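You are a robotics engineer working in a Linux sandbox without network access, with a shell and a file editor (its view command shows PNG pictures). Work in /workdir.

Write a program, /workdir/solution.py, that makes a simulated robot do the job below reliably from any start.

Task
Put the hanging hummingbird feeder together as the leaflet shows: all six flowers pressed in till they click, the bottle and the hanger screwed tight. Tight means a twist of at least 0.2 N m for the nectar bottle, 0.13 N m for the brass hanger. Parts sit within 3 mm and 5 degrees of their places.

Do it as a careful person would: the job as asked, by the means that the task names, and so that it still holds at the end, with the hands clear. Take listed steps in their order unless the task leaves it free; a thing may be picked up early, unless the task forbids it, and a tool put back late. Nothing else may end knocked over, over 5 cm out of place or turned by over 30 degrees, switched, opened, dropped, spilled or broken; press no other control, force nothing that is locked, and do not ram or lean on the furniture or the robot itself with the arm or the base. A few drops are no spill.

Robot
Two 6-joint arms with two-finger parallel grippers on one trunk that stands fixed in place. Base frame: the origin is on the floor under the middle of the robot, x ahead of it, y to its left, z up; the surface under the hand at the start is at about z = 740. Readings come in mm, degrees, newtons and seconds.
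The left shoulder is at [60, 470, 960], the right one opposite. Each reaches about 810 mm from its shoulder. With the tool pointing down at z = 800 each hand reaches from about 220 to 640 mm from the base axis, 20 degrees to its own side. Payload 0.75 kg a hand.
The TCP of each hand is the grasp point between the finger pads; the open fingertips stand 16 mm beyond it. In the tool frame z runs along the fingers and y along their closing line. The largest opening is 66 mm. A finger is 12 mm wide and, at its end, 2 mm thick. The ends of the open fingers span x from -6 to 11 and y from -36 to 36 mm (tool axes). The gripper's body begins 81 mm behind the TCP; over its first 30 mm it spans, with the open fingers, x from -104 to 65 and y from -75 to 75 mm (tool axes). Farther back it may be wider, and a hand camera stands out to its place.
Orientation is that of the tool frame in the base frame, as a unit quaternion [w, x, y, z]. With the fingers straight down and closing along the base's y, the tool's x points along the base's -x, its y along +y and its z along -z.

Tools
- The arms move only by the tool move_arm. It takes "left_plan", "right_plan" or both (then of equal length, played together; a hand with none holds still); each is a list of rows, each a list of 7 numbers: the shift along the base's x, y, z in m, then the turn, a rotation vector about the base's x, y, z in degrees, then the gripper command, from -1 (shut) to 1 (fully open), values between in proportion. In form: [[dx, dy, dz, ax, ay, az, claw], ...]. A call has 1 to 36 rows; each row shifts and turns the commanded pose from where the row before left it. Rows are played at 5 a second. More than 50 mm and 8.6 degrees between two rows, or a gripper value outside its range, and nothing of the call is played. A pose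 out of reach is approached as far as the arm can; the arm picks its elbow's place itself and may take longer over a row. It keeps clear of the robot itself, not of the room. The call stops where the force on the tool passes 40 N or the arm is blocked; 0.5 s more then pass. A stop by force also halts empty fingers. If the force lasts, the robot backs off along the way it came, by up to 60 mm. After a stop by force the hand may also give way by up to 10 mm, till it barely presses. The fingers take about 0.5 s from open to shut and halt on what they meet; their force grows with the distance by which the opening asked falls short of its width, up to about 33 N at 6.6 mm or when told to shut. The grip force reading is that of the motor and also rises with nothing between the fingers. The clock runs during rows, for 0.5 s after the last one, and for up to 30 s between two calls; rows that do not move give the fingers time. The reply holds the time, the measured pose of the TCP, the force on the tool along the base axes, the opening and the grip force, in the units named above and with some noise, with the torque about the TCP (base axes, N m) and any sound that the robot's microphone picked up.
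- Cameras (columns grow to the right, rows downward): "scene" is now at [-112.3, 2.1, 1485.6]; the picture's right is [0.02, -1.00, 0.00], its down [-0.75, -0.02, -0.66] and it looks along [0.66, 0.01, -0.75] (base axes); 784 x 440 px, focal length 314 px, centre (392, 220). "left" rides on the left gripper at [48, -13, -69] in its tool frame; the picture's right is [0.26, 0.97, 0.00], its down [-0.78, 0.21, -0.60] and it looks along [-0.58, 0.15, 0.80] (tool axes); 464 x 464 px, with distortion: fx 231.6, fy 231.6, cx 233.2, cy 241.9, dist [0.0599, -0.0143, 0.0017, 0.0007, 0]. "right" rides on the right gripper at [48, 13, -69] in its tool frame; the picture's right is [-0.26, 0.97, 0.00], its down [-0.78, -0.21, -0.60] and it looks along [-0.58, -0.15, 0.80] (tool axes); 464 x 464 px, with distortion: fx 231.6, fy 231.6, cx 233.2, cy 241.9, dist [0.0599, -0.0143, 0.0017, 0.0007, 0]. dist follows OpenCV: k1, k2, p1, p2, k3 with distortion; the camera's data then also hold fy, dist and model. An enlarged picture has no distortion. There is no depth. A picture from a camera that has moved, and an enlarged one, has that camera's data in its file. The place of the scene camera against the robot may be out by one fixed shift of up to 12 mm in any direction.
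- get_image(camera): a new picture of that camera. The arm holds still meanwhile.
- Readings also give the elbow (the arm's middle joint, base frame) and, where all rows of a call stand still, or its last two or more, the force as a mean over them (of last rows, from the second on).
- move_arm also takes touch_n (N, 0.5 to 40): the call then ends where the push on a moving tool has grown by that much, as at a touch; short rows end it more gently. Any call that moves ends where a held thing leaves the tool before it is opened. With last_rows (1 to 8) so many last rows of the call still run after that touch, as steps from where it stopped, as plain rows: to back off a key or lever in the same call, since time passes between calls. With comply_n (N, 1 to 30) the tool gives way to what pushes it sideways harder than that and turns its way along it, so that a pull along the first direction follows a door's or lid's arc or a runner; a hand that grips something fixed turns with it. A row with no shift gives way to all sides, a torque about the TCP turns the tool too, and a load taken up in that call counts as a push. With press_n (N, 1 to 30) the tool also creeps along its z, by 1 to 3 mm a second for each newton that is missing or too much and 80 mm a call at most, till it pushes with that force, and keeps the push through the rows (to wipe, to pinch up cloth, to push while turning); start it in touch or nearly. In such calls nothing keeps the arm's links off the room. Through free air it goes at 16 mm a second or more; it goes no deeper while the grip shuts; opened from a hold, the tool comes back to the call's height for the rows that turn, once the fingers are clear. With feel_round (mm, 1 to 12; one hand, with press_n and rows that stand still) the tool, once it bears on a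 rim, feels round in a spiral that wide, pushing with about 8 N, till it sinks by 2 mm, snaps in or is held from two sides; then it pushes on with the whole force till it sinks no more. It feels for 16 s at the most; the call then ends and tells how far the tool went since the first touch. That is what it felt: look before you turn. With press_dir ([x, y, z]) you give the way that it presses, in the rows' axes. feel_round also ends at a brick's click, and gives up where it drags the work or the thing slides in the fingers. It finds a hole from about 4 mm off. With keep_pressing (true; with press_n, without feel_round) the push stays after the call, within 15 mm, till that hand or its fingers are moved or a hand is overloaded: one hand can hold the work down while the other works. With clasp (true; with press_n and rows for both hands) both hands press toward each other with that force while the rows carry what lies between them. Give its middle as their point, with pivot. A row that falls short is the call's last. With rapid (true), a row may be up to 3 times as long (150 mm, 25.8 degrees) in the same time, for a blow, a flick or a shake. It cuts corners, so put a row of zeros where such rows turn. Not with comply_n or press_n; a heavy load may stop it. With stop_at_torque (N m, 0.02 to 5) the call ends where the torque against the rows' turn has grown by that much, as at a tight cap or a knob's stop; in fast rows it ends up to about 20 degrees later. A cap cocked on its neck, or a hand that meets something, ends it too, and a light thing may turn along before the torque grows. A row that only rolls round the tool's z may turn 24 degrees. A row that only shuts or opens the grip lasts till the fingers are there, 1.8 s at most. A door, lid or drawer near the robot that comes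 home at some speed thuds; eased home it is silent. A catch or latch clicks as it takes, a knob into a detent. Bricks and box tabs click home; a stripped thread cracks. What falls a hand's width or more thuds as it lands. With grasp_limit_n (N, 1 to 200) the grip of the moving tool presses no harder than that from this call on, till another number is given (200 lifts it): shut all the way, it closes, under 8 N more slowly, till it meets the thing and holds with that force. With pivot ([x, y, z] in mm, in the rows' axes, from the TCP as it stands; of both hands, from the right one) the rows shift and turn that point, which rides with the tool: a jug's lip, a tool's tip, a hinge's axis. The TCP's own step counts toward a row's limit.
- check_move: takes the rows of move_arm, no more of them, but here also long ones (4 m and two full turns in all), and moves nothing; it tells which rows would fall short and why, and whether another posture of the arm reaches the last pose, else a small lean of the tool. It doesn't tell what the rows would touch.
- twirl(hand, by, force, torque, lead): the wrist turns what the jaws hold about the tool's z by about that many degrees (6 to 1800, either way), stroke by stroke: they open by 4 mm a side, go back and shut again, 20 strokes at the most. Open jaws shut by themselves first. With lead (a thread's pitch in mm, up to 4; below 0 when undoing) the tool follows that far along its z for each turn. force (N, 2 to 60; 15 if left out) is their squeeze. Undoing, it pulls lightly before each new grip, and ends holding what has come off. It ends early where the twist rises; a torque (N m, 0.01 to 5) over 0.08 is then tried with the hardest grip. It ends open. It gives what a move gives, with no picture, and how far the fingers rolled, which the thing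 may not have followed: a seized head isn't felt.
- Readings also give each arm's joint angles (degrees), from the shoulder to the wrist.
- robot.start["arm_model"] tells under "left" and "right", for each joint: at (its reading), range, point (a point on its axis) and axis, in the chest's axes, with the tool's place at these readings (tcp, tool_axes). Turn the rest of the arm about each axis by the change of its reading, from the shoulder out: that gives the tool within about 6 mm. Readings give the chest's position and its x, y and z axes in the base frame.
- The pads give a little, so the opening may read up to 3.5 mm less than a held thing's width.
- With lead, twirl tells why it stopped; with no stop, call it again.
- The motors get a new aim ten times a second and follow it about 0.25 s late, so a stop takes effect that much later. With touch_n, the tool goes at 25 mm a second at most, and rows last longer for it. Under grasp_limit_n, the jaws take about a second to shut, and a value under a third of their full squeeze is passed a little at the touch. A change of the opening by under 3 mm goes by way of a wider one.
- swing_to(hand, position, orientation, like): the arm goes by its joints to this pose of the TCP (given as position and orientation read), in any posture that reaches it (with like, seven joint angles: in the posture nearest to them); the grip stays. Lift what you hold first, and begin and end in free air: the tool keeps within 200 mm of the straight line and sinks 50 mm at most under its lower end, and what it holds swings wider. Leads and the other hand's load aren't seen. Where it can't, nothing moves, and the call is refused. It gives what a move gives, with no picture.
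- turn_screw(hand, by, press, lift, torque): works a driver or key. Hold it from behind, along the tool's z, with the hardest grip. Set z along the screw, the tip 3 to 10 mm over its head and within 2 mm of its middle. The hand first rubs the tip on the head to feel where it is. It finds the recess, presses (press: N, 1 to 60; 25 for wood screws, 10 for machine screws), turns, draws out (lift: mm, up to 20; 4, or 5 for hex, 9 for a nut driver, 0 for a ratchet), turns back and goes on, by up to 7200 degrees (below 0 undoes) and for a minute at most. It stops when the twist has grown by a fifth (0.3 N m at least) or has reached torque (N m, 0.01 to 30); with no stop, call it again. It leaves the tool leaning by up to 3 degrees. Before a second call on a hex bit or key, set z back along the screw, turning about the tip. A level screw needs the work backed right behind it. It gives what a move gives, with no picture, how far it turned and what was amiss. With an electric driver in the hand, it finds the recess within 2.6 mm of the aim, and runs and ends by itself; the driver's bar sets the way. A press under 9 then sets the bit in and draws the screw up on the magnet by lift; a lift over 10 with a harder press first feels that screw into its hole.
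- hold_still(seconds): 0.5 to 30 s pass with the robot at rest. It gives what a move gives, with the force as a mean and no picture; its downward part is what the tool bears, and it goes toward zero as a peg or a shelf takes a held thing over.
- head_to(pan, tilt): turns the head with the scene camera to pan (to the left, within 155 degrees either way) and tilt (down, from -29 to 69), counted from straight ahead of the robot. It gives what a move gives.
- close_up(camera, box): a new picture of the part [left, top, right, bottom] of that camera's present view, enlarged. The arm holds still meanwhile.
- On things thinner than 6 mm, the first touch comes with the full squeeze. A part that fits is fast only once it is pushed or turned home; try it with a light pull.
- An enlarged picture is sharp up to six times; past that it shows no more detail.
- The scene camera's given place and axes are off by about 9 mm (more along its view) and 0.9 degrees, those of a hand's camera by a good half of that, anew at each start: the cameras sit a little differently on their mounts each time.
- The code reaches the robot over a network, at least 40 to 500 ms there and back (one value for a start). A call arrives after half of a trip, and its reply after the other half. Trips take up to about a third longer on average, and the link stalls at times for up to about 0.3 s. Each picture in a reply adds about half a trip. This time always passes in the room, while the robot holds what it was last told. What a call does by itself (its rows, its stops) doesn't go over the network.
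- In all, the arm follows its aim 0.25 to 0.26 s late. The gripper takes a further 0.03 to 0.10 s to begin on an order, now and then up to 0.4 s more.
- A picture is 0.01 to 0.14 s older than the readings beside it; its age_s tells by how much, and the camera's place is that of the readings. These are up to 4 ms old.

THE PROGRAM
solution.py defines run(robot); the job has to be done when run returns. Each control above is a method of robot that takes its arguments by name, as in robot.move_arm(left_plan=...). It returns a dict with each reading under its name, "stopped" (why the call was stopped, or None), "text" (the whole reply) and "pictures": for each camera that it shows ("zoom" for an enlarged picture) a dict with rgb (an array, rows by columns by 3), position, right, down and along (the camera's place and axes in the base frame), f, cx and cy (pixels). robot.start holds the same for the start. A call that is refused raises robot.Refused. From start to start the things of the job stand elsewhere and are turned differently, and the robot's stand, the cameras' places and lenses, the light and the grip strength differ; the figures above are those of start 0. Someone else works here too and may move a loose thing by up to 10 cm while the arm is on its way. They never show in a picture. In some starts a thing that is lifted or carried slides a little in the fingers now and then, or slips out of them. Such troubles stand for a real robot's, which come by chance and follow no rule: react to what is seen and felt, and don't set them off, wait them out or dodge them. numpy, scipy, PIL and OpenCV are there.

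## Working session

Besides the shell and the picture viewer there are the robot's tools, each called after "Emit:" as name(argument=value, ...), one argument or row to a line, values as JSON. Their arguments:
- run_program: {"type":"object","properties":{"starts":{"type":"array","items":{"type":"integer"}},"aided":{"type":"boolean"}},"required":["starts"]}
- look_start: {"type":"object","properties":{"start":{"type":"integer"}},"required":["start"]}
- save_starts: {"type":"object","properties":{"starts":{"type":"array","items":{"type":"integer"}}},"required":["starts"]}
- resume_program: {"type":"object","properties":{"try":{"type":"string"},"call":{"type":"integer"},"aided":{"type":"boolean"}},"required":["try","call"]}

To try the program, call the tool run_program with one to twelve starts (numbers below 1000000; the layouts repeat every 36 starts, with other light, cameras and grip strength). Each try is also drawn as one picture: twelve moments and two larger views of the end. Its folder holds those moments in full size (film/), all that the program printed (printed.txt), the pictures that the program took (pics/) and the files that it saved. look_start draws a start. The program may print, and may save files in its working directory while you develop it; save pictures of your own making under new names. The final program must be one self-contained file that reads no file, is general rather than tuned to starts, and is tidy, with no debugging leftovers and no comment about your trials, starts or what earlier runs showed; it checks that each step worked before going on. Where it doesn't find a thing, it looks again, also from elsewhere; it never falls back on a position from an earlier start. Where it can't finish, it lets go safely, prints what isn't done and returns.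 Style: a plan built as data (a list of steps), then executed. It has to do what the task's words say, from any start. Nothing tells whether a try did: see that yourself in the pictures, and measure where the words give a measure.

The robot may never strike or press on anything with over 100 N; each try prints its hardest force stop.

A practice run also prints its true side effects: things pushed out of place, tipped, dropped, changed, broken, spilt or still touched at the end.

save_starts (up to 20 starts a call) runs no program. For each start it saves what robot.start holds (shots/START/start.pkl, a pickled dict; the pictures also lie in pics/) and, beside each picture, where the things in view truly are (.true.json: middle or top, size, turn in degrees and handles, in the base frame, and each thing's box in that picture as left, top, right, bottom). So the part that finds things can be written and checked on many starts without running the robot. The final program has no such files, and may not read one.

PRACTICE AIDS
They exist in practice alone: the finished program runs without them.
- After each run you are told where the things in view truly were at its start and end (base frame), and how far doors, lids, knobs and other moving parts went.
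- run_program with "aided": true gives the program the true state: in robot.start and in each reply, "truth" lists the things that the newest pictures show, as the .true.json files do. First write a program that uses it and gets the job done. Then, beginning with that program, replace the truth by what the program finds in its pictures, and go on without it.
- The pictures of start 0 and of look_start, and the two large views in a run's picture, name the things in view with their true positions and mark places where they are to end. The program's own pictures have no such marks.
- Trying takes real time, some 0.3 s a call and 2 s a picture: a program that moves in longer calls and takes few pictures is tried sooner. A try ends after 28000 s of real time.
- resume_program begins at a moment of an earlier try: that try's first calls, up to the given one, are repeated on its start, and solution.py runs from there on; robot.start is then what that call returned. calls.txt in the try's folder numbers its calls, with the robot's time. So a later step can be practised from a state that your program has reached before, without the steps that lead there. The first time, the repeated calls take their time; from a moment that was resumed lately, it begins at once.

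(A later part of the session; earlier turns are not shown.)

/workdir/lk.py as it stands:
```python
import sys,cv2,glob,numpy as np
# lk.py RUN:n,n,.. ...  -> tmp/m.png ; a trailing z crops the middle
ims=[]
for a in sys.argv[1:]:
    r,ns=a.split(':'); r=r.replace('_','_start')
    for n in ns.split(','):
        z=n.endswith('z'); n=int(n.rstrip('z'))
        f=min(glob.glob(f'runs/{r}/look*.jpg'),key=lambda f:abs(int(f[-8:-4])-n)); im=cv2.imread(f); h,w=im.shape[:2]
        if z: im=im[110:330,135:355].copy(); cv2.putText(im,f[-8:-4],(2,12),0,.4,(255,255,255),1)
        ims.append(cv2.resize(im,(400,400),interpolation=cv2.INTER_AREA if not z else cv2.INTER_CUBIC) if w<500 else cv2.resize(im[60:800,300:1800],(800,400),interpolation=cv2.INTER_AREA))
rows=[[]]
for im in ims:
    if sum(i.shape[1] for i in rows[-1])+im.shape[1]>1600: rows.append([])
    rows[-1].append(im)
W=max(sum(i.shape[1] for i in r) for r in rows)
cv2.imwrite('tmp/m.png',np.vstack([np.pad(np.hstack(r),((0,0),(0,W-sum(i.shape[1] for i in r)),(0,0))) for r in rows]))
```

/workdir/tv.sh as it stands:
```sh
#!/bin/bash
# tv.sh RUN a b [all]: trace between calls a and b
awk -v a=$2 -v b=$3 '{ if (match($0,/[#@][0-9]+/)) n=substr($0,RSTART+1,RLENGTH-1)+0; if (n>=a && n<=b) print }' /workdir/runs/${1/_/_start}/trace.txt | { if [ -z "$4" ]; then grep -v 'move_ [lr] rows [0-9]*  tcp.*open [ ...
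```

```bash
cd /workdir && cat src/f_arm.py src/c_parts.py
```

```text
# ---------------------------------------------------------------------- arms

class Arm:
    """One arm: its readings, its true pose by the belief, and moves that allow for its friction."""

    FLEX = variance(0.9, 0.25)
    PLAY = np.array([0.13, 1.1, 0.4, 0.2, 0.25, 0.2])
    LEAST_MOVE = np.array([0.0, 0.5, 0.9, 0.7, 0.0, 0.7])

    def __init__(self, robot, hand, belief):
        self.robot, self.hand, self.belief = robot, hand, belief
        self.kinematics = Kinematics(robot.start["arm_model"][hand], np.array(robot.start["chest position"]))
        belief.fade((hand, "joints"), 0.0, variance((1.5, 2.0, 2.0), (2.0, 2.0, 3.0)))
        belief.fade((hand, "flex"), 0.0, self.FLEX)
        belief.fade((hand, "mount"), 0.0, variance(3.5, 0.4))
        self.lead, self.claw, self.q, self.clicks = np.zeros(6), WIDE_OPEN, None, 0
        self.read(robot.start)
        self.mount = inv(self.kinematics.tool(self.q)) @ View(robot.start["pictures"][hand], hand).reported

    def read(self, reply):
        w, *xyz = reply[self.hand + "_orientation"]
        q = self.kinematics.joints(pose(reply[self.hand + "_position"], Rotation.from_quat([*xyz, w]).as_matrix()))
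        if self.q is not None:
            keep = np.exp(-norm(q - self.q) / 60)
            self.belief.fade((self.hand, "flex"), keep, (1 - keep ** 2) * self.FLEX)
        self.q, self.reply, sounds = q, reply, str(reply.get("heard"))
        self.clicks += sounds.count("snap") + sounds.count("click") - sounds.count("pop")
        self.opening, self.force = reply[self.hand + "_opening"], np.array(reply[self.hand + "_force"])

    def tool(self, q=None):
        """Where the tool truly is at these readings."""
        q = self.q if q is None else q
        return nudged(self.kinematics.tool(q + self.belief[self.hand, "joints"]), self.belief[self.hand, "flex"])

    def frame(self):
        return self.tool()

    def blocks(self):
        return [(self.hand, "joints"), (self.hand, "flex")]

    def joints(self, tool):
        """The readings at which the tool truly has this pose."""
        flex = nudged(np.eye(4), self.belief[self.hand, "flex"])
        return self.kinematics.joints(tool @ inv(flex)) - self.belief[self.hand, "joints"]

    def slack(self, tool):
        offsets = self.belief[self.hand, "joints"]
        q = self.kinematics.joints(tool)
        return min(self.kinematics.slack(q), self.kinematics.slack(q - offsets))

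    def camera(self):
        """The hand camera in the tool frame."""
        return nudged(self.mount, self.belief[self.hand, "mount"])

    def line(self, start, end, step=20.0, **limits):
        """Joint readings along a straight line of the tool."""
        gap = difference(start, end)
        count = int(max(norm(gap[:3]) / step, norm(gap[3:]) / 5)) + 1
        path = [self.joints(blend(start, end, (k + 1) / count)) for k in range(count)]
        return [self.kinematics.limited(q, **limits) for q in path]

    def arc(self, start, end, step=35.0):
        """Joint readings along an eased straight line of the joints."""
        gap = difference(self.tool(start), self.tool(end))
        count = int(1.5 * max(norm(gap[:3]) / step, abs(end - start).max() / 9, norm(gap[3:]) / 7.5)) + 1
        return [start + (end - start) * (0.5 - 0.5 * np.cos(np.pi * (k + 1) / count)) for k in range(count)]

    def send(self, rows, **options):
        plan = [[*(row[:3] / 1000), *row[3:], 2 * self.claw / WIDE_OPEN - 1] for row in rows]
        self.read(self.robot.move_arm(**{self.hand + "_plan": np.array(plan).tolist()}, **options))
        return self.reply["stopped"]

    def play(self, aims, settle=0, **options):
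        """Move the command as the tool moves along these joint angles. Tells of a stop."""
        rows = []
        for a, b in itertools.pairwise(self.kinematics.tool(aim) for aim in aims):
            row = np.r_[b[:3, 3] - a[:3, 3], turn_vector(b[:3, :3] @ a[:3, :3].T)]
            count = int(max(norm(row[:3]) / 49, norm(row[3:]) / 8.5)) + 1
            rows += [row / count] * count
        rows += [np.zeros(6)] * settle
        for first in range(0, len(rows), 36):
            if self.send(rows[first:first + 36], **options):
                return self.reply["stopped"]
        return None

    def follow(self, path, settle=0, **options):
        """Go through these joint readings; the command leads each joint by its play. Tells of a stop."""
        aims, last, lead = [self.q + self.lead], self.q, self.lead
        for q in path:
            moving = abs(q - last) > 0.02
            lead = np.where(moving, np.sign(q - last) * self.PLAY, lead)
            last = np.where(moving, q, last)
            aims.append(q + lead)
        stopped = self.play(aims, settle, **options)
        self.lead = np.zeros(6) if stopped else lead
        return stopped

    def overbent(self):
        """Whether the elbow has swung past straight, from where the arm cannot draw in."""
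        return self.reply[self.hand + "_joint angles"][3] < self.kinematics.kink + 1

    def rebend(self):
        """Bring an overbent elbow back: with the wrist at its stop, the arm has to use it to pitch the tool."""
        for shoulder, elbow in [(-8, 0), (-16, 32)] * 3:
            if self.overbent():
                q = self.q.copy()
                q[[1, 2, 4]] = np.take(self.reply[self.hand + "_joint angles"], (1, 3, 5))
                self.play(np.linspace(q, q + (0, shoulder, elbow, 0, Kinematics.LIMITS[4, 1] - q[4], 0), 9), settle=2)

    def step_to(self, goal, point):
        """Readings that bring a point of the tool to its goal without tiny moves of joints that stick."""
        def miss(q):
            tool = self.tool(q)
            return np.r_[(apply(tool, point) - apply(goal, point)) * (1, 1, 0.5),
                         0.2 * turn_vector(tool[:3, :3] @ goal[:3, :3].T)]

        q, free = self.kinematics.limited(self.joints(goal)), np.ones(6, bool)
        slopes = np.stack([miss(q + 0.01 * e) - miss(q) for e in np.eye(6)], 1) / 0.01
        for joint in (5, 3, 2, 1):
            if abs(q - self.q)[joint] < self.LEAST_MOVE[joint]:
                q[joint], free[joint] = self.q[joint], False
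                q[free] -= np.linalg.lstsq(slopes[:, free], miss(q), rcond=None)[0]
        return q

    def reach(self, goal, point=FINGERTIP, tolerance=0.8, step=15.0, tries=4):
        """Go straight to a true pose and correct what the readings show to be missing."""
        for _ in range(tries):
            q = self.step_to(goal, point)
            if self.follow(self.line(self.tool(), self.tool(q), step), settle=2):
                break
            miss = apply(goal, point) - apply(self.tool(), point)
            if norm(miss[:2]) < tolerance and abs(miss[2]) < 4.5:
                break
        return self.reply["stopped"]

    def pushing(self, force):
        """The options that make a call push straight down."""
        lower = self.kinematics.tool(self.joints(shifted(self.tool(), -10 * UP)))
        return {"press_n": force, "press_dir": unit(lower[:3, 3] - self.kinematics.tool(self.q)[:3, 3]).tolist()}

    def press(self, force, rows, **options):
        """Creep straight down till the tool pushes with this force."""
        self.lead = np.zeros(6)
        return self.send(np.zeros((rows, 6)), **self.pushing(force), **options)

    def twist(self, centre, angle, step, force):
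        """Turn clockwise about an upright axis while pushing down."""
        start, count = shifted(self.tool(), -centre), int(np.ceil(angle / step))
        path = [self.joints(pose(centre, about_z(-angle * (k + 1) / count)) @ start) for k in range(count)]
        return self.follow(path, **self.pushing(force))

    def torque(self):
        """The twist that the wrist bears against a clockwise turn."""
        return -self.kinematics.tool(self.q)[:3, 2] @ self.reply[self.hand + "_ft_torque"]

    def grip(self, opening, **options):
        self.claw = float(np.clip(opening, 0, WIDE_OPEN))
        self.send(np.zeros((2, 6)), **options)


class Kind(NamedTuple):
    """What is known of a sort of part before it is seen."""
    shape: Shape
    colour: int          # by which it is looked for
    period: float        # turn after which it looks the same; 0 for any
    rests: dict          # the odds of each tilt of its axis at which it can lie, the likeliest first
    grip: tuple          # where the fingers pinch it: (radius, height)
    width: float         # across that place
    bite: float          # how far the fingertips reach past that place
    sag: float = 0.0     # how much lower it is pinched from the side
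    rights: float = 0.0  # the lean from which it falls back on its foot
    count: int = 1
    screwed: bool = False
    heavy: bool = False


PORTS = around(6, 43.7, 5.0)
EYELET = [(10.9 + 2.2 * np.cos(a), 2.2 * np.sin(a)) for a in np.linspace(0, 2 * np.pi, 9)]
PETAL = [(0, 10.4), (6.4, 10.4), (6.5, 16.7), (5.5, 18), (0, 18)]
SPOKES = [spoke @ pose(axes=turn((-90, 0, 0))) for spoke in around(6, 0.0, 4.3)]
KINDS = {
    "ring": Kind(
        Shape((RED, tube(83, 91.9, 0, 8.9)), (RED, tube(63, 66.9, 0, 8.9)),
              *[(RED, rod(2.9, 67, 83), spoke) for spoke in SPOKES]),
        RED, 60, {0: 1}, (87.5, 4.5), 9, 3.5),
    "cover": Kind(
        Shape((RED, [(17.4, 0), (63, 0), (63, 5), (22.8, 5), (22.8, 18.4), (17.4, 18.4), (17.4, 0)]),
              *[(DARK, [(0, 0.05), (4.2, 0.05)], port) for port in PORTS]),
        RED, 60, {0: 1}, (0, 11.5), 45.6, 5, sag=-4),
    "basin": Kind(
        Shape((WHITE, [(0, 0), (67, 0), (67, 11.8), (62.3, 11.8), (60.1, 31.8), (56.5, 31.8),
                       (56.5, 10), (0, 10)]),
              (RED, tube(12.5, 16.4, 10, 48))),
        RED, 0, {0: 1}, (0, 39), 32.8, 8, heavy=True),
    "bottle": Kind(
        Shape((WHITE, rod(11.9, 0, 12.7)), (RED, rod(21.2, 12.7, 15.8)),
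              (WHITE, [(0, 15.8), (20.2, 15.8), (25.8, 25), (29, 34), (29, 111.8), (0, 111.8)]),
              (RED, rod(3.7, 125.9, 152)), (YELLOW, rod(3.7, 152, 162)),
              (RED, [(0, 111.8), (29, 111.8), (29, 122.9), (26.5, 125.9), (0, 125.9)])),
        RED, 0, {0: 1, 90: 1}, (0, 110), 58, 10, sag=22, screwed=True),
    "moat": Kind(
        Shape((GREEN, [(4.5, 0), (26, 0), (26, 22.2), (24, 22.2), (24, 7), (8, 7), (8, 26),
                       (4.5, 26), (4.5, 0)])),
        GREEN, 0, {0: 1, 90: 0.65}, (0, 13), 52, 7, rights=24),
    "flower": Kind(
        Shape((YELLOW, [(0, 0), (2.7, 0), (3.6, 1.5), (3.6, 10.4), (0, 10.4)]),
              *[(YELLOW, PETAL, petal) for petal in around(5, 5.2)], (DARK, [(0, 13.6), (2, 13.6)])),
        YELLOW, 72, {0: 1, 47: 0.9, 180: 0.75, 90: 0.65}, (0, 14.5), 22.4, 2.8, count=6),
    "hanger": Kind(
        Shape((YELLOW, [(0, 0), (13, 0), (13, 14.7), (12, 16.7), (0, 16.7)]),
              (YELLOW, EYELET, pose((0, 0, 28.4), turn((90, 0, 0))))),
        YELLOW, 180, {0: 1, 111: 0.9}, (0, 9), 26, 5, rights=24, screwed=True),
}

TABLE = 740.0
WORKSPACE = np.array([[205.0, -430.0], [790.0, 790.0]])
SIDES = (-700.0, 810.0)
FINGER_EDGE = np.array([[-16.5, 3.9, -24], [-2.2, 0, 16], [7.6, 0, 16], [7.6, 2.3, 16], [13.8, 14.9, -14]])
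FINGERTIP = np.array([2.0, 0.0, 16.0])
WIDE_OPEN = 66.0
```

```bash
cd /workdir && W=200 ./tv.sh 041_39 495 552 | grep -v '^rin\|^bas\|^#\|^twist' ; W=200 ./tv.sh 041_39 528 545 all | grep '^#\|^twist'; echo -----; W=150 ./tv.sh 041_50 348 354 all; W=150 ./tv.sh 041_50 359 500 | grep 'pick\|TROUBLE\|set_down'; python3 lk.py 041_39:548,551 041_50:346,348 041_39:572
```

```text
look#496 l HAN*
han [-4.8,7.1,-0.4] tilt 110.9/111
set_down hanger @496
look#499 l HAN*
han [-5,8.1,-0.8] tilt 14.0/14
release hanger @501
look#504 l HAN
han [-5.5,8.3,-0.3] tilt 0.1/0
examine hanger @504
pick hanger left spin 276 slant 0 cost 5 @504
look#506 l HAN
han [-4.7,5.6,-0.3] tilt 0.2/0
look#508 l HAN
han [-4.6,5.4,-0.3] tilt 0.2/0
look#515 l HAN*
han [-3.6,5.1,-0.4] tilt 1.1/0
lower_in hanger @515
hover hanger @515
look#518 l RIN BOT MOA HAN* FLO FLO FLO FLO
bot [-7.2,7.1,0.3] tilt 0.0/0 | moa [-6.6,7.1,0.8] tilt 0.0/0 | han [-8.1,8.4,-0.8] tilt 3.6/5
look#522 l RIN BOT COV MOA HAN* FLO FLO FLO FLO
bot [-7.1,7.2,0.3] tilt 0.0/0 | moa [-6.7,7.2,0.8] tilt 0.0/0 | han [-8.4,8.1,-0] tilt 0.5/2
look#527 l RIN BOT COV MOA HAN* FLO FLO FLO FLO
bot [-7,7.3,0.3] tilt 0.0/0 | moa [-6.7,7.2,0.8] tilt 0.0/0 | han [-8.3,8.2,-0.6] tilt 0.6/2
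height 11.4 entry 12.5 true r4z960t1
look#530 l RIN BOT COV MOA han* FLO FLO FLO FLO
bot [-7,7.2,0.2] tilt 0.0/0 | moa [-6.8,7.2,0.8] tilt 0.0/0 | han [-11.6,12.2,-1.6] tilt 1.9/28
height 9.0 entry 12.5 true r11z955t28
stroke hanger @530
height 12.4 entry 12.5 true r15z958t27
release hanger bottle @543
regrip hanger left @545
look#548 l RIN BOT han
bot [-7.4,7.4,0.2] tilt 0.0/0 | han [2.7,20.4,17.9] tilt 0.0/18
pick hanger left spin -120 slant 0 cost 0 @548
look#551 l RIN BOT COV MOA han flo flo flo flo
bot [-6.8,7.5,0.2] tilt 0.0/0 | moa [-6.4,7.5,0.7] tilt 0.0/0 | han [-2.9,7.4,12.9] tilt 12.5/18
#528 l rows 20 {p: 3} tcp [429.5,299.9,956.8] F [2,1,8] T 0.03 open 25.0 
#529 l rows 36 {p: 5, feel: 3} tcp [430.5,296.4,951.4] F [-1,1,-0] T 0.04 open 24.0 the left went: [1.1, -3.4, -5.5] stopped in row 36: it sank and bears again, or is held from two sides
#531 l rows 4 {p: 3} tcp [430,293.2,951.9] F [-8,1,5] T 0.04 open 24.0 
twist 3 0.04 rel 242/224
#532 l rows 4 {p: 3} tcp [430.5,293.6,954] F [-7,-1,5] T 0.06 open 24.0 
twist 3 0.06 rel 242/192
#533 l rows 4 {p: 3} tcp [433.3,294.2,956.1] F [-8,1,6] T 0.04 open 24.0 
twist 3 0.04 rel 242/160
#534 l rows 4 {p: 3} tcp [436,293.4,958.3] F [-7,2,7] T 0.06 open 24.0 
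twist 3 0.06 rel 242/128
#535 l rows 4 {p: 3} tcp [437.6,293.5,959.9] F [-7,4,6] T 0.03 open 24.0 
twist 3 0.03 rel 242/96
#536 l rows 4 {p: 3} tcp [438.2,292.9,961] F [3,1,4] T 0.02 open 24.0 
twist 3 0.02 rel 243/64
#537 l rows 4 {p: 3} tcp [437.3,293.6,960.9] F [2,1,4] T 0.04 open 24.0 
twist 3 0.04 rel 242/33
#538 l rows 4 {p: 3} tcp [434.6,289.8,955.6] F [5,-2,-0] T 0.01 open 24.0 
twist 3 0.01 rel 242/1
#539 l rows 4 {p: 3} tcp [430.2,288.2,954.5] F [0,-3,5] T 0.08 open 24.0 
twist 3 0.08 rel 242/329
#540 l rows 4 {p: 7.5} tcp [430,288.2,954.5] F [1,-3,8] T 0.05 open 24.0 
#541 l rows 3 {p: 7.5} tcp [428.2,288.1,954.6] F [2,-5,7] T 0.06 open 24.0 
twist 8 0.06 rel 242/319
#542 l rows 2 {p: 3} tcp [426.1,288.2,954.7] F [0,-3,6] T 0.06 open 24.0 
twist 3 0.06 rel 242/306
#543 l rows 4 {p: 1} tcp [425.9,288.3,954.8] F [0,-4,-0] T 0.01 open 24.0 
#544 l rows 2 tcp [426.8,291.5,955.2] F [-0,0,-2] T 0.03 open 36.0 
#545 l rows 5 tcp [427.9,292.6,993.3] F [0,1,-3] T -0.03 open 36.0 
-----
look#348 r moa HAN FLO
flo [9.3,2.2,-0.1] tilt 179.7/180
#349 r rows 2 tcp [471.5,-255.2,781.8] F [0,-1,1] T -0.03 open 34.0 
#350 r rows 3 tcp [472.5,-254.9,769.5] F [0,0,1] T 0.02 open 34.0 
#351 r rows 3 tcp [472.9,-255,763.1] F [-6,-2,13] T -0.05 open 33.9 
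#352 r rows 3 tcp [473,-255.1,763.1] F [-9,-4,20] T -0.10 open 33.8 
#353 r rows 3 tcp [473.3,-255.1,763] F [-13,-6,30] T -0.24 open 33.8 
#354 r rows 3 tcp [473.1,-254.9,763.1] F [-2,-0,3] T 0.00 open 33.9 stopped in row 3: the force on the tool passed its limit at 43 N (the readings are
= TROUBLE @354 in pick: the right arm was stopped in row 3 (right hand): the force on the tool passed its limit at 43 N (the readings are from after t
recover @354
let_go @354
pick flower right spin 204 slant -180 cost 23 @370
= TROUBLE @380 in pick: the right arm was stopped in row 3 (right hand): the force on the tool passed its limit at 41 N (the readings are from after t
pick flower right spin 192 slant -180 cost 26 @396
= TROUBLE @406 in pick: the right arm was stopped in row 2 (right hand): the force on the tool passed its limit at 40 N (the readings are from after t
pick flower right spin 180 slant -180 cost 28 @422
= TROUBLE @432 in pick: the right arm was stopped in row 3 (right hand): the force on the tool passed its limit at 44 N (the readings are from after t
pick flower right spin 192 slant -180 cost 28 @448
= TROUBLE @458 in pick: the right arm was stopped in row 3 (right hand): the force on the tool passed its limit at 43 N (the readings are from after t
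pick flower right spin 192 slant -180 cost 29 @474
set_down flower @487
pick flower left spin 192 slant -131 cost 51 @497
```

View /workdir/tmp/m.png

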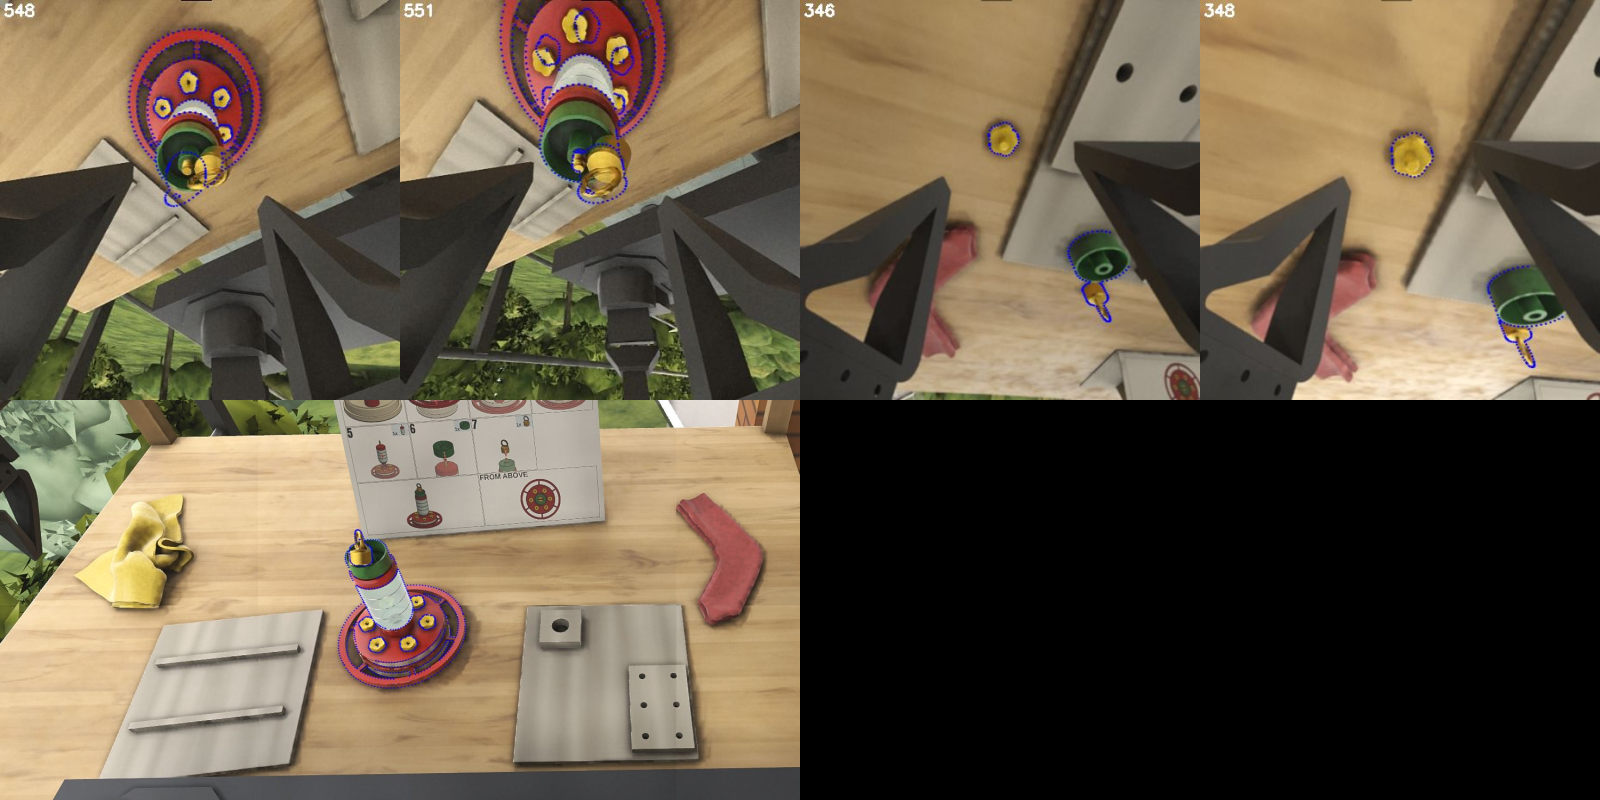

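```bash
cd /workdir && W=150 ./tv.sh 041_39 518 529 all | grep '^#'; echo; W=150 ./tv.sh 041_50 474 487 all | grep '^#\|^flo'; echo; grep -h -A4 '^hover hanger' runs/0{36,41}_start*/trace.txt > /dev/null; for r in runs/036_start* runs/041_start*; do echo -n "$r: "; awk '/^lower_in hanger/{f=1} /^stroke hanger/{f=0} f&&/height/{printf "%s %s | ", $2,$NF}' $r/trace.txt; echo -n "  B: "; awk '/^lower_in bottle/{f=1} /^stroke bottle/{f=0} f&&/height/{printf "%s %s | ", $2,$NF}' $r/trace.txt; echo; done | sed 's/runs.//; s/_start/_/'; echo; W=170 ./tv.sh 041_55 0 75
```

```text
#519 l rows 4 tcp [427.2,298.8,970.8] F [4,-2,-1] T 0.00 open 25.0 
#520 l rows 3 tcp [424.8,301.9,970.9] F [2,-2,-1] T 0.01 open 25.0 
#521 l rows 3 tcp [425.4,301.9,970.9] F [2,-2,-1] T -0.02 open 25.0 
#523 l rows 3 tcp [429.8,300.9,960.5] F [1,0,0] T 0.02 open 25.0 
#524 l rows 3 tcp [425.2,302.8,960.4] F [-0,0,-1] T 0.04 open 25.0 
#525 l rows 3 tcp [426.6,302.3,958.2] F [-1,1,0] T -0.01 open 25.0 
#526 l rows 3 tcp [427.5,301.1,964.4] F [1,0,-3] T -0.00 open 25.0 
#528 l rows 20 {p: 3} tcp [429.5,299.9,956.8] F [2,1,8] T 0.03 open 25.0 
#529 l rows 36 {p: 5, feel: 3} tcp [430.5,296.4,951.4] F [-1,1,-0] T 0.04 open 24.0 the left went: [1.1, -3.4, -5.5] stopped in row 36: it sank and be

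#475 r rows 11 tcp [470.1,-256.6,824.9] F [-4,-3,-0] T -0.04 open 66.0 
flo [9.6,2.6,-1.7] tilt 178.0/180
#477 r rows 5 tcp [472.2,-255,782.2] F [2,1,1] T 0.01 open 66.0 
flo [9.4,2.6,-1.6] tilt 178.0/180
#479 r rows 2 tcp [470.7,-254.4,781.7] F [0,0,0] T 0.01 open 34.0 
#480 r rows 3 tcp [472.2,-254.8,768.9] F [0,0,1] T 0.03 open 34.0 
#481 r rows 3 tcp [471.8,-255.7,762.5] F [-15,-10,18] T -0.27 open 33.6 
#482 r rows 3 tcp [472.2,-255.8,762.3] F [-23,-12,30] T -0.41 open 33.1 
#483 r rows 3 tcp [472.4,-254.8,762.7] F [-5,-3,10] T -0.14 open 33.8 
#484 r rows 3 tcp [472.9,-254.9,762.5] F [-12,-6,21] T -0.30 open 33.4 
#485 r rows 2 tcp [475.9,-257.8,762.6] F [-8,-6,14] T -0.06 open 20.8 
#486 r rows 5 tcp [472.7,-255.7,794.4] F [0,-1,-1] T -0.03 open 20.8 
flo [8.5,1.9,-0.9] tilt 177.2/180

036_37: 9.4 r0z957t1 | 3.7 r1z952t0 |   B: 6.2 r0z868t0 | 6.1 r0z868t0 | 
036_40: 10.6 r1z958t1 | 4.3 r0z952t0 |   B: 5.0 r1z867t0 | 5.4 r1z867t0 | 
036_41:   B: 
036_43: 4.5 r1z952t0 | 5.1 r0z952t0 |   B: 6.0 r1z868t0 | 5.6 r1z868t0 | 
036_44: 11.3 r3z960t1 | 3.5 r0z952t0 |   B: 5.5 r0z868t0 | 5.8 r0z868t0 | 
036_45: 4.3 r1z952t0 | 4.4 r1z952t0 |   B: 5.8 r1z868t0 | 5.5 r1z868t0 | 
036_46: 10.0 r2z958t4 | 4.1 r1z952t0 |   B: 6.0 r1z868t0 | 5.9 r1z868t0 | 
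036_47: 3.8 r0z952t0 | 4.1 r0z952t0 |   B: 6.0 r2z868t1 | 6.4 r2z868t1 | 
036_48: 12.1 r4z959t2 | 5.7 r5z954t18 |   B: 5.4 r0z867t0 | 5.5 r0z867t0 | 
036_51:   B: 
041_36:   B: 
041_38: 11.7 r3z960t1 | 3.6 r1z952t0 |   B: 5.4 r1z868t1 | 5.6 r1z868t1 | 
041_39: 11.4 r4z960t1 | 9.0 r11z955t28 |   B: 5.9 r0z867t0 | 5.5 r0z867t0 | 
041_42: 4.2 r1z952t0 | 4.4 r1z952t0 |   B: 5.5 r0z867t0 | 5.5 r0z867t0 | 
041_44:   B: 
041_49: 5.0 r0z952t0 | 4.7 r0z952t0 |   B: 6.2 r0z867t0 | 5.8 r0z867t0 | 
041_50: 11.0 r1z958t1 | 4.0 r0z952t0 |   B: 6.3 r0z867t0 | 5.8 r0z867t0 | 
041_51: 3.8 r0z952t0 | 4.5 r0z952t0 |   B: 5.9 r1z867t0 | 5.7 r1z867t0 | 
041_52:   B: 
041_53:   B: 
041_54: 4.4 r1z952t0 | 4.8 r1z952t0 |   B: 5.9 r0z867t0 | 5.6 r0z867t0 | 
041_55:   B: 

CHECKPOINT 0 basin
survey @0
look#10 s 
calibrate left @10
look#12 l rin
look#14 l RIN BOT BAS COV FLO
look#16 l RIN BAS
calibrate right @16
look#19 r RIN BAS COV HAN FLO FLO FLO FLO FLO
look#21 r RIN BOT BAS COV moa HAN FLO FLO FLO FLO FLO
look#23 r COV moa HAN FLO FLO FLO FLO FLO
stand basin @23
= basin ok 0-23 r0z764t0
CHECKPOINT 23 ring
slip_on ring @23
examine ring @23
pick ring left spin 336 slant 0 cost 3 @23
look#26 l RIN
rin [-10.5,6,-0.6] tilt 0.1/0
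look#28 l RIN
rin [-11.2,6,-0] tilt 0.2/0
= TROUBLE @34 in pick: the fingers missed the ring
recover @34
let_go @34
allow_for_drop ring @38
survey @38
look#47 s rin BOT BAS COV MOA HAN FLO FLO FLO FLO FLO FLO
rin [-52.2,-291.8,-1.6] tilt 0.0/0 | bot [-2.7,8.9,-0.9] tilt 0.3/0 | bas [-2.2,7.2,-0] tilt 0.0/0 | cov [0.6,6.4,-0.2] tilt 0.4/0
slip_on ring @47
examine ring @47
pick ring left spin 336 slant 0 cost 3 @47
look#49 l RIN
rin [-10.3,6.1,1.6] tilt 0.0/0
look#51 l RIN
rin [-11.1,5.9,2.3] tilt 0.3/0
= TROUBLE @55 in pick: the fingers missed the ring
recover @55
let_go @55
allow_for_drop ring @59
survey @59
look#68 s rin BOT BAS COV MOA HAN FLO FLO FLO FLO FLO FLO
rin [-52.6,-291.8,-1.6] tilt 0.0/0 | bot [-2.9,8.9,-0.9] tilt 0.3/0 | bas [-2.6,7.2,-0] tilt 0.0/0 | cov [0.3,6.3,-0.2] tilt 0.4/0
slip_on ring @68
examine ring @68
pick ring left spin 336 slant 0 cost 3 @68
look#70 l RIN
rin [-10.6,6.1,2.2] tilt 0.0/0
look#72 l RIN
rin [-11.3,5.8,2.8] tilt 0.2/0
```

```bash
cd /workdir && W=150 ./tv.sh 041_55 24 34 all | grep '^#'; W=150 ./tv.sh 041_55 50 55 all | grep '^#'; W=170 ./tv.sh 041_55 76 400 | grep -v '^#\|recover\|let_go\|allow\|survey\|slip_on\|examine' | head -40;  python3 lk.py 041_55:12,14,16,26,28,51,28z,51z 041_55:47 041_55:110
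```

```text
#24 r rows 24 tcp [269.8,-540.2,1103] F [3,-1,2] T -0.04 open 65.9 
#25 l rows 14 tcp [405.1,540.2,846.9] F [1,0,2] T -0.02 open 65.9 
#27 l rows 6 tcp [399.8,539.3,802] F [1,-0,2] T 0.05 open 65.9 
#29 l rows 2 tcp [401.8,539.8,801.1] F [1,-0,2] T 0.02 open 21.5 
#30 l rows 3 tcp [399.1,540.1,786.6] F [0,-0,2] T -0.03 open 21.5 
#31 l rows 3 tcp [400.9,539.8,786] F [-1,-0,1] T -0.02 open 21.5 
#32 l rows 3 tcp [402.4,539.7,775.8] F [1,-0,2] T -0.00 open 21.5 
#33 l rows 3 tcp [400.7,539.5,775.3] F [0,-0,0] T 0.03 open 21.5 
#34 l rows 2 tcp [398.6,539.5,774.6] F [-2,-1,1] T 0.02 open 0.0 
#50 l rows 5 tcp [401.7,539.2,802] F [1,0,3] T 0.00 open 65.9 
#52 l rows 2 tcp [401.9,539.3,800.3] F [0,-1,1] T 0.01 open 21.1 
#53 l rows 3 tcp [400.9,539,791.1] F [-0,0,2] T -0.02 open 21.1 
#54 l rows 3 tcp [401.4,540.5,778.1] F [0,0,2] T 0.02 open 21.1 
#55 l rows 2 tcp [400.8,540.6,776.9] F [-1,-0,1] T -0.01 open 0.0 
= TROUBLE @76 in pick: the fingers missed the ring
look#89 s rin BOT BAS COV MOA HAN FLO FLO FLO FLO FLO FLO
rin [-52.7,-291.8,-1.6] tilt 0.0/0 | bot [-2.9,9,-0.9] tilt 0.3/0 | bas [-2.7,7.2,-0] tilt 0.0/0 | cov [0.3,6.2,-0.1] tilt 0.4/0
look#97 s BOT BAS COV MOA HAN FLO FLO FLO FLO FLO FLO
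bot [-2.9,9,-0.9] tilt 0.4/0 | bas [-2.7,7.2,-0] tilt 0.0/0 | cov [0.3,6.3,-0.1] tilt 0.4/0 | moa [5,9.7,-0] tilt 0.0/0
look#99 l BOT COV MOA HAN FLO FLO FLO FLO
look#101 l COV MOA HAN FLO FLO FLO FLO
look#103 l BOT FLO FLO
look#105 l BOT BAS COV MOA HAN
look#107 l 
look#109 l 
look#112 r BOT COV MOA HAN FLO FLO FLO FLO FLO
look#114 r BOT COV HAN FLO FLO FLO FLO FLO
look#116 r MOA HAN
look#118 r BOT BAS COV moa han
look#121 r 
look#123 r 
look#134 s rin BOT BAS COV MOA HAN FLO FLO FLO FLO FLO FLO
rin [-51.7,-295.6,-1.5] tilt 0.0/0 | bot [-1.2,4.5,-2] tilt 0.3/0 | bas [-1.7,3.4,0.1] tilt 0.0/0 | cov [0.2,2.5,-0.5] tilt 0.3/0
look#142 s BOT BAS COV MOA HAN FLO FLO FLO FLO FLO FLO
bot [-1.2,4.5,-2] tilt 0.4/0 | bas [-1.7,3.5,0.1] tilt 0.0/0 | cov [0.2,2.5,-0.5] tilt 0.4/0 | moa [2.8,4.5,0.1] tilt 0.1/0
look#144 l BOT COV MOA HAN FLO FLO FLO FLO
look#146 l COV moa HAN FLO FLO FLO FLO
look#148 l BOT FLO
look#150 l BOT BAS COV MOA HAN
look#152 l 
look#154 l 
look#157 r BOT COV moa HAN FLO FLO FLO FLO FLO
look#159 r BOT COV HAN FLO FLO FLO FLO FLO
look#161 r moa han
look#163 r BOT BAS COV moa HAN
look#165 r 
look#167 r 
look#178 s rin BOT BAS COV MOA HAN FLO FLO FLO FLO FLO FLO
rin [-51.3,-295.7,-1.4] tilt 0.0/0 | bot [-0.6,4.5,-2.4] tilt 0.3/0 | bas [-1.3,3.3,0.1] tilt 0.0/0 | cov [0.6,2.6,-0.7] tilt 0.3/0
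look#186 s BOT BAS COV MOA HAN FLO FLO FLO FLO FLO FLO
bot [-0.6,4.5,-2.4] tilt 0.4/0 | bas [-1.3,3.4,0.1] tilt 0.0/0 | cov [0.6,2.6,-0.7] tilt 0.4/0 | moa [2.9,4.5,0.1] tilt 0.2/0
look#188 l BOT COV HAN FLO FLO FLO FLO
look#190 l COV moa HAN FLO FLO FLO FLO
look#192 l BOT FLO
```

View /workdir/tmp/m.png

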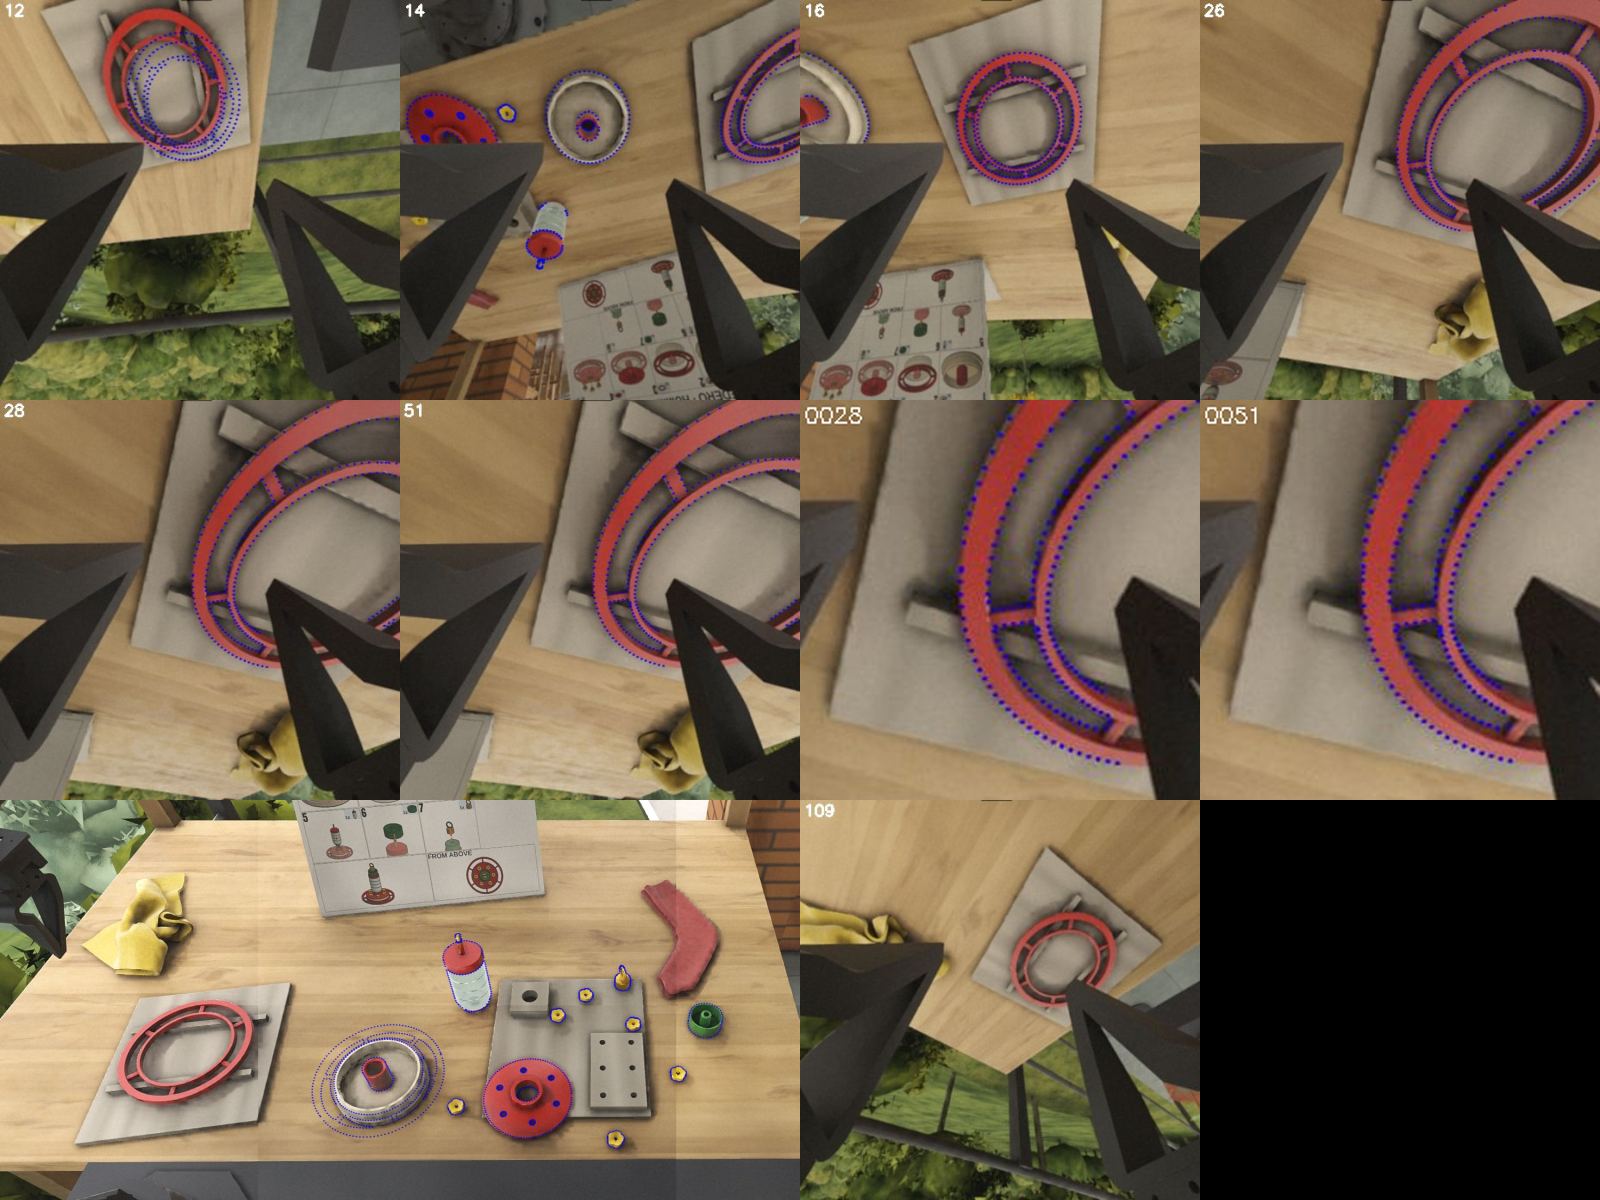

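```bash
cd /workdir && cat dv.py; sed -n '/def block_fingers/,/def outline/p;/def find_fingers/,/^    def [a-e,g-z]/p' src/d_view.py | head -70; sed -n '/def learn_fit/,$p' src/e_belief.py | head -40; cat sn.py; ls runs/041_start55 | head -20; ls runs/041_start55/pics | head
```

```text
import mk,pickle,glob,os,sys
from montage import montage
open('/workdir/tmp/lib_all.py','w').write(mk.source())
sys.path.insert(0,'/workdir/tmp')
from lib_all import *
np.set_printoptions(precision=2,suppress=True,linewidth=200)
def load(run,name='log.pkl'): return pickle.load(open(sorted(glob.glob(f'/workdir/runs/{run}*/{name}'))[0],'rb'))
def overlay(v,items,crop=None,size=464):
    im=np.clip(v.rgb,0,255).astype(np.uint8)[:,:,::-1].copy(); o=np.zeros(2); k=1
    if crop is not None:
        uv=v.project(apply(crop[1],crop[0].hull)); c=(uv.min(0)+uv.max(0))/2; r=max((uv.max(0)-uv.min(0)).max()*.65,10); o=c-r; k=size/(2*r)
        im=cv2.warpAffine(im,np.array([[k,0,-o[0]*k],[0,k,-o[1]*k]]),(size,size),flags=cv2.INTER_CUBIC)
    for sh,fr in items:
        P,n,s=v.outline(sh,fr)
        for u in (v.project(apply(fr,P))-o)*k: cv2.circle(im,tuple(np.round(u*16).astype(int)),14,(255,0,0),-1,cv2.LINE_AA,4)
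    return im
def log_of(run,s): return pickle.load(open(f'/workdir/runs/{run}_start{s}/log.pkl','rb'))['log']
def mosaic009(s):
    Z=[r['pictures']['zoom'] for n,k,r in log_of('009',s) if n=='close_up']
    return dict(Z[0],rgb=np.hstack([np.vstack([Z[2*i]['rgb'],Z[2*i+1]['rgb']]) for i in range(3)]))
    def find_fingers(self, tool, opening):
        """Fit the fingertips; tool is about where the tool frame lies in the camera's."""
        points, tangents = [], []
        for side in (-1, 1):
            edge = (FINGER_EDGE + [0, opening / 2, 0]) * [1, side, 1]
            for first, count in ((0, 14), (1, 5), (3, 14)):
                points += list(np.linspace(edge[first], edge[first + 1], count + 2)[1:-1])
                tangents += [unit(edge[first + 1] - edge[first]) * side] * count
        points, tangents = np.array(points), np.array(tangents)
        guesses = [shifted(tool, offset) for offset in grid(*[np.arange(-12, 13, 2.0)] * 3).reshape(-1, 3)]
        pixels = self.project(np.array([apply(guess, points) for guess in guesses]))
        across = 4 * self.normals(tool, points, tangents)
        lighter = np.log((self.sample(pixels - across).max(2) + 5) / (self.sample(pixels + across).max(2) + 5))
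        guess = guesses[np.clip(lighter, -0.3, 0.5).sum(1).argmax()]
        sides = np.tile([NOTHING, DARK], (len(points), 1))
        return self.align(lambda at: (points, self.normals(at, points, tangents), sides),
                          lambda change: nudged(guess, change), np.diag([25, 25, 25, 1, 1, 1.0]), 8, 1)

    def block_fingers(self, tool, opening):
    def block_fingers(self, tool, opening):
        """Mark what the fingers hide."""
        wedges = []
        for side in (-1, 1):
            edge = self.project(apply(tool, (FINGER_EDGE + [0, opening / 2, 0]) * [1, side, 1]))
            ends = [edge[a] + 900 * unit(edge[a] - edge[b]) for a, b in ((4, 3), (0, 1))]
            wedges.append(np.r_[edge, ends].round().astype(np.int32))
        for wedge in wedges if opening > 15 else [cv2.convexHull(np.concatenate(wedges))]:
            cv2.fillPoly(self.blocked, [wedge], 1)
        grey = (self.rgb.max(2) < 105) & (np.ptp(self.rgb, axis=2) < 22)
        bulge = cv2.morphologyEx(grey.astype(np.uint8), cv2.MORPH_OPEN, np.ones((17, 17)))
        self.blocked |= bulge & cv2.dilate(self.blocked, np.ones((61, 61)))
        self.blocked = cv2.dilate(self.blocked, np.ones((7, 7)))
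    def learn_fit(self, names, predict, fit, about, blur):
        """Take in a fit of what predict() places in the camera's frame; blur is the model's error."""
        noise = inv(fit.information + 1e-4 * np.eye(6))
        return self.learn(names, lambda: difference(fit.frame, predict(), about) - noise @ fit.pull, noise + blur)


class Part:
    """A part at rest on the table, or riding on a carrier: an arm or another part."""

    def __init__(self, name, belief, frame, doubt, carrier=None):
        self.name, self.kind, self.shape = name, KINDS[name], KINDS[name].shape
        self.belief, self.fitted, self.threaded = belief, False, False
        self.put(frame, doubt, carrier)

    def put(self, frame, doubt, carrier=None):
        """Start afresh from a pose; doubt is in the axes of the carrier, or else of the base."""
        self.carrier, self.anchored = carrier, inv(carrier.frame()) @ frame if carrier else frame
        self.belief.fade(self, 0.0, doubt)

    def loosen(self, doubt):
        """Allow for its having moved."""
        self.belief.fade(self, 1.0, doubt)

    def blocks(self):
        return [self] + (self.carrier.blocks() if self.carrier else [])

    def root(self):
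        """What it stands or moves with."""
        return self.carrier.root() if isinstance(self.carrier, Part) else self.carrier or self

    def local(self):
        """Its pose in the carrier's frame."""
        middle = pose(apply(self.anchored, self.shape.middle))
        return nudged(middle, self.belief[self]) @ inv(middle) @ self.anchored

    def frame(self):
        return self.carrier.frame() @ self.local() if self.carrier else self.local()

    def middle(self):
        return apply(self.frame(), self.shape.middle)
# sn.py RUN:n:name[:held] ... : replays a missed look, shows the part's edges
from fitshape import *
def show(v,p,fr,o,size=500):
    P,n,s=v.outline(p.shape,fr,o); uv=v.project(apply(fr,P)); off,found=v.edges(uv,n,s,2.5) if len(P) else ([],[])
    h=np.clip(v.project(apply(fr,p.shape.hull)),0,464); c=(h.min(0)+h.max(0))/2; r=max(np.ptp(h,axis=0).max()*.6,30); k=size/2/r; o_=c-r
    im=cv2.warpAffine(np.clip(v.rgb,0,255).astype(np.uint8)[:,:,::-1],np.array([[k,0,-o_[0]*k],[0,k,-o_[1]*k]]),(size,size),flags=cv2.INTER_CUBIC)
    for u,f_,d in zip(uv,found,off): cv2.circle(im,tuple(np.round((u-o_)*k).astype(int)),2,(0,255,0) if f_ and abs(d)<1.2 else (0,255,255) if f_ else (255,0,0),-1)
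    return im
def pick_part(W,v,name):
    return min((p for p in W.parts if p.name==name),key=lambda p:norm(p.middle()-W.arms[v.camera].tool()[:3,3]))
if __name__=='__main__':
  ims=[]
  for a in sys.argv[1:]:
    r,n,name=a.split(':'); W,v=snap(f"runs/{r.replace('_','_start')}/snap{n}.gz"); p=pick_part(W,v,name); last={}
    bf=W.best_fit
    def best_fit(view,kind,guess,doubt,reach,others):
        f=bf(view,kind,guess,doubt,reach,others)
        if kind is p.kind and norm((W.eye(v)@guess-p.frame())[:3,3])<20:
            g=inv(W.eye(v))@p.frame(); print(a,'sd',np.sqrt(np.diag(doubt)),'reach %.1f'%reach,'guess',difference(g,guess,p.shape.middle)[:3],'fit',difference(g,f.frame,p.shape.middle),'sup %.2f'%f.support,f.seen); last.setdefault('f',f)
        return f
    W.best_fit=best_fit; s=W.observe(v); print('  ->',s[p],s[p] or W.seek(v,p,(2,5)))
    ims.append(show(v,p,last['f'].frame if last else inv(W.eye(v))@p.frame(),W.things(v,p)))
  cv2.imwrite('tmp/m.png',np.hstack(ims))
calls.txt
film
film.png
look0010.jpg
look0012.jpg
look0014.jpg
look0016.jpg
look0019.jpg
look0021.jpg
look0023.jpg
look0026.jpg
look0028.jpg
look0047.jpg
look0049.jpg
look0051.jpg
look0068.jpg
look0070.jpg
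look0072.jpg
look0089.jpg
look0097.jpg
000_left.json
000_left.png
000_right.json
000_right.png
000_scene.json
000_scene.png
005_scene.json
005_scene.png
006_zoom.json
006_zoom.png
```

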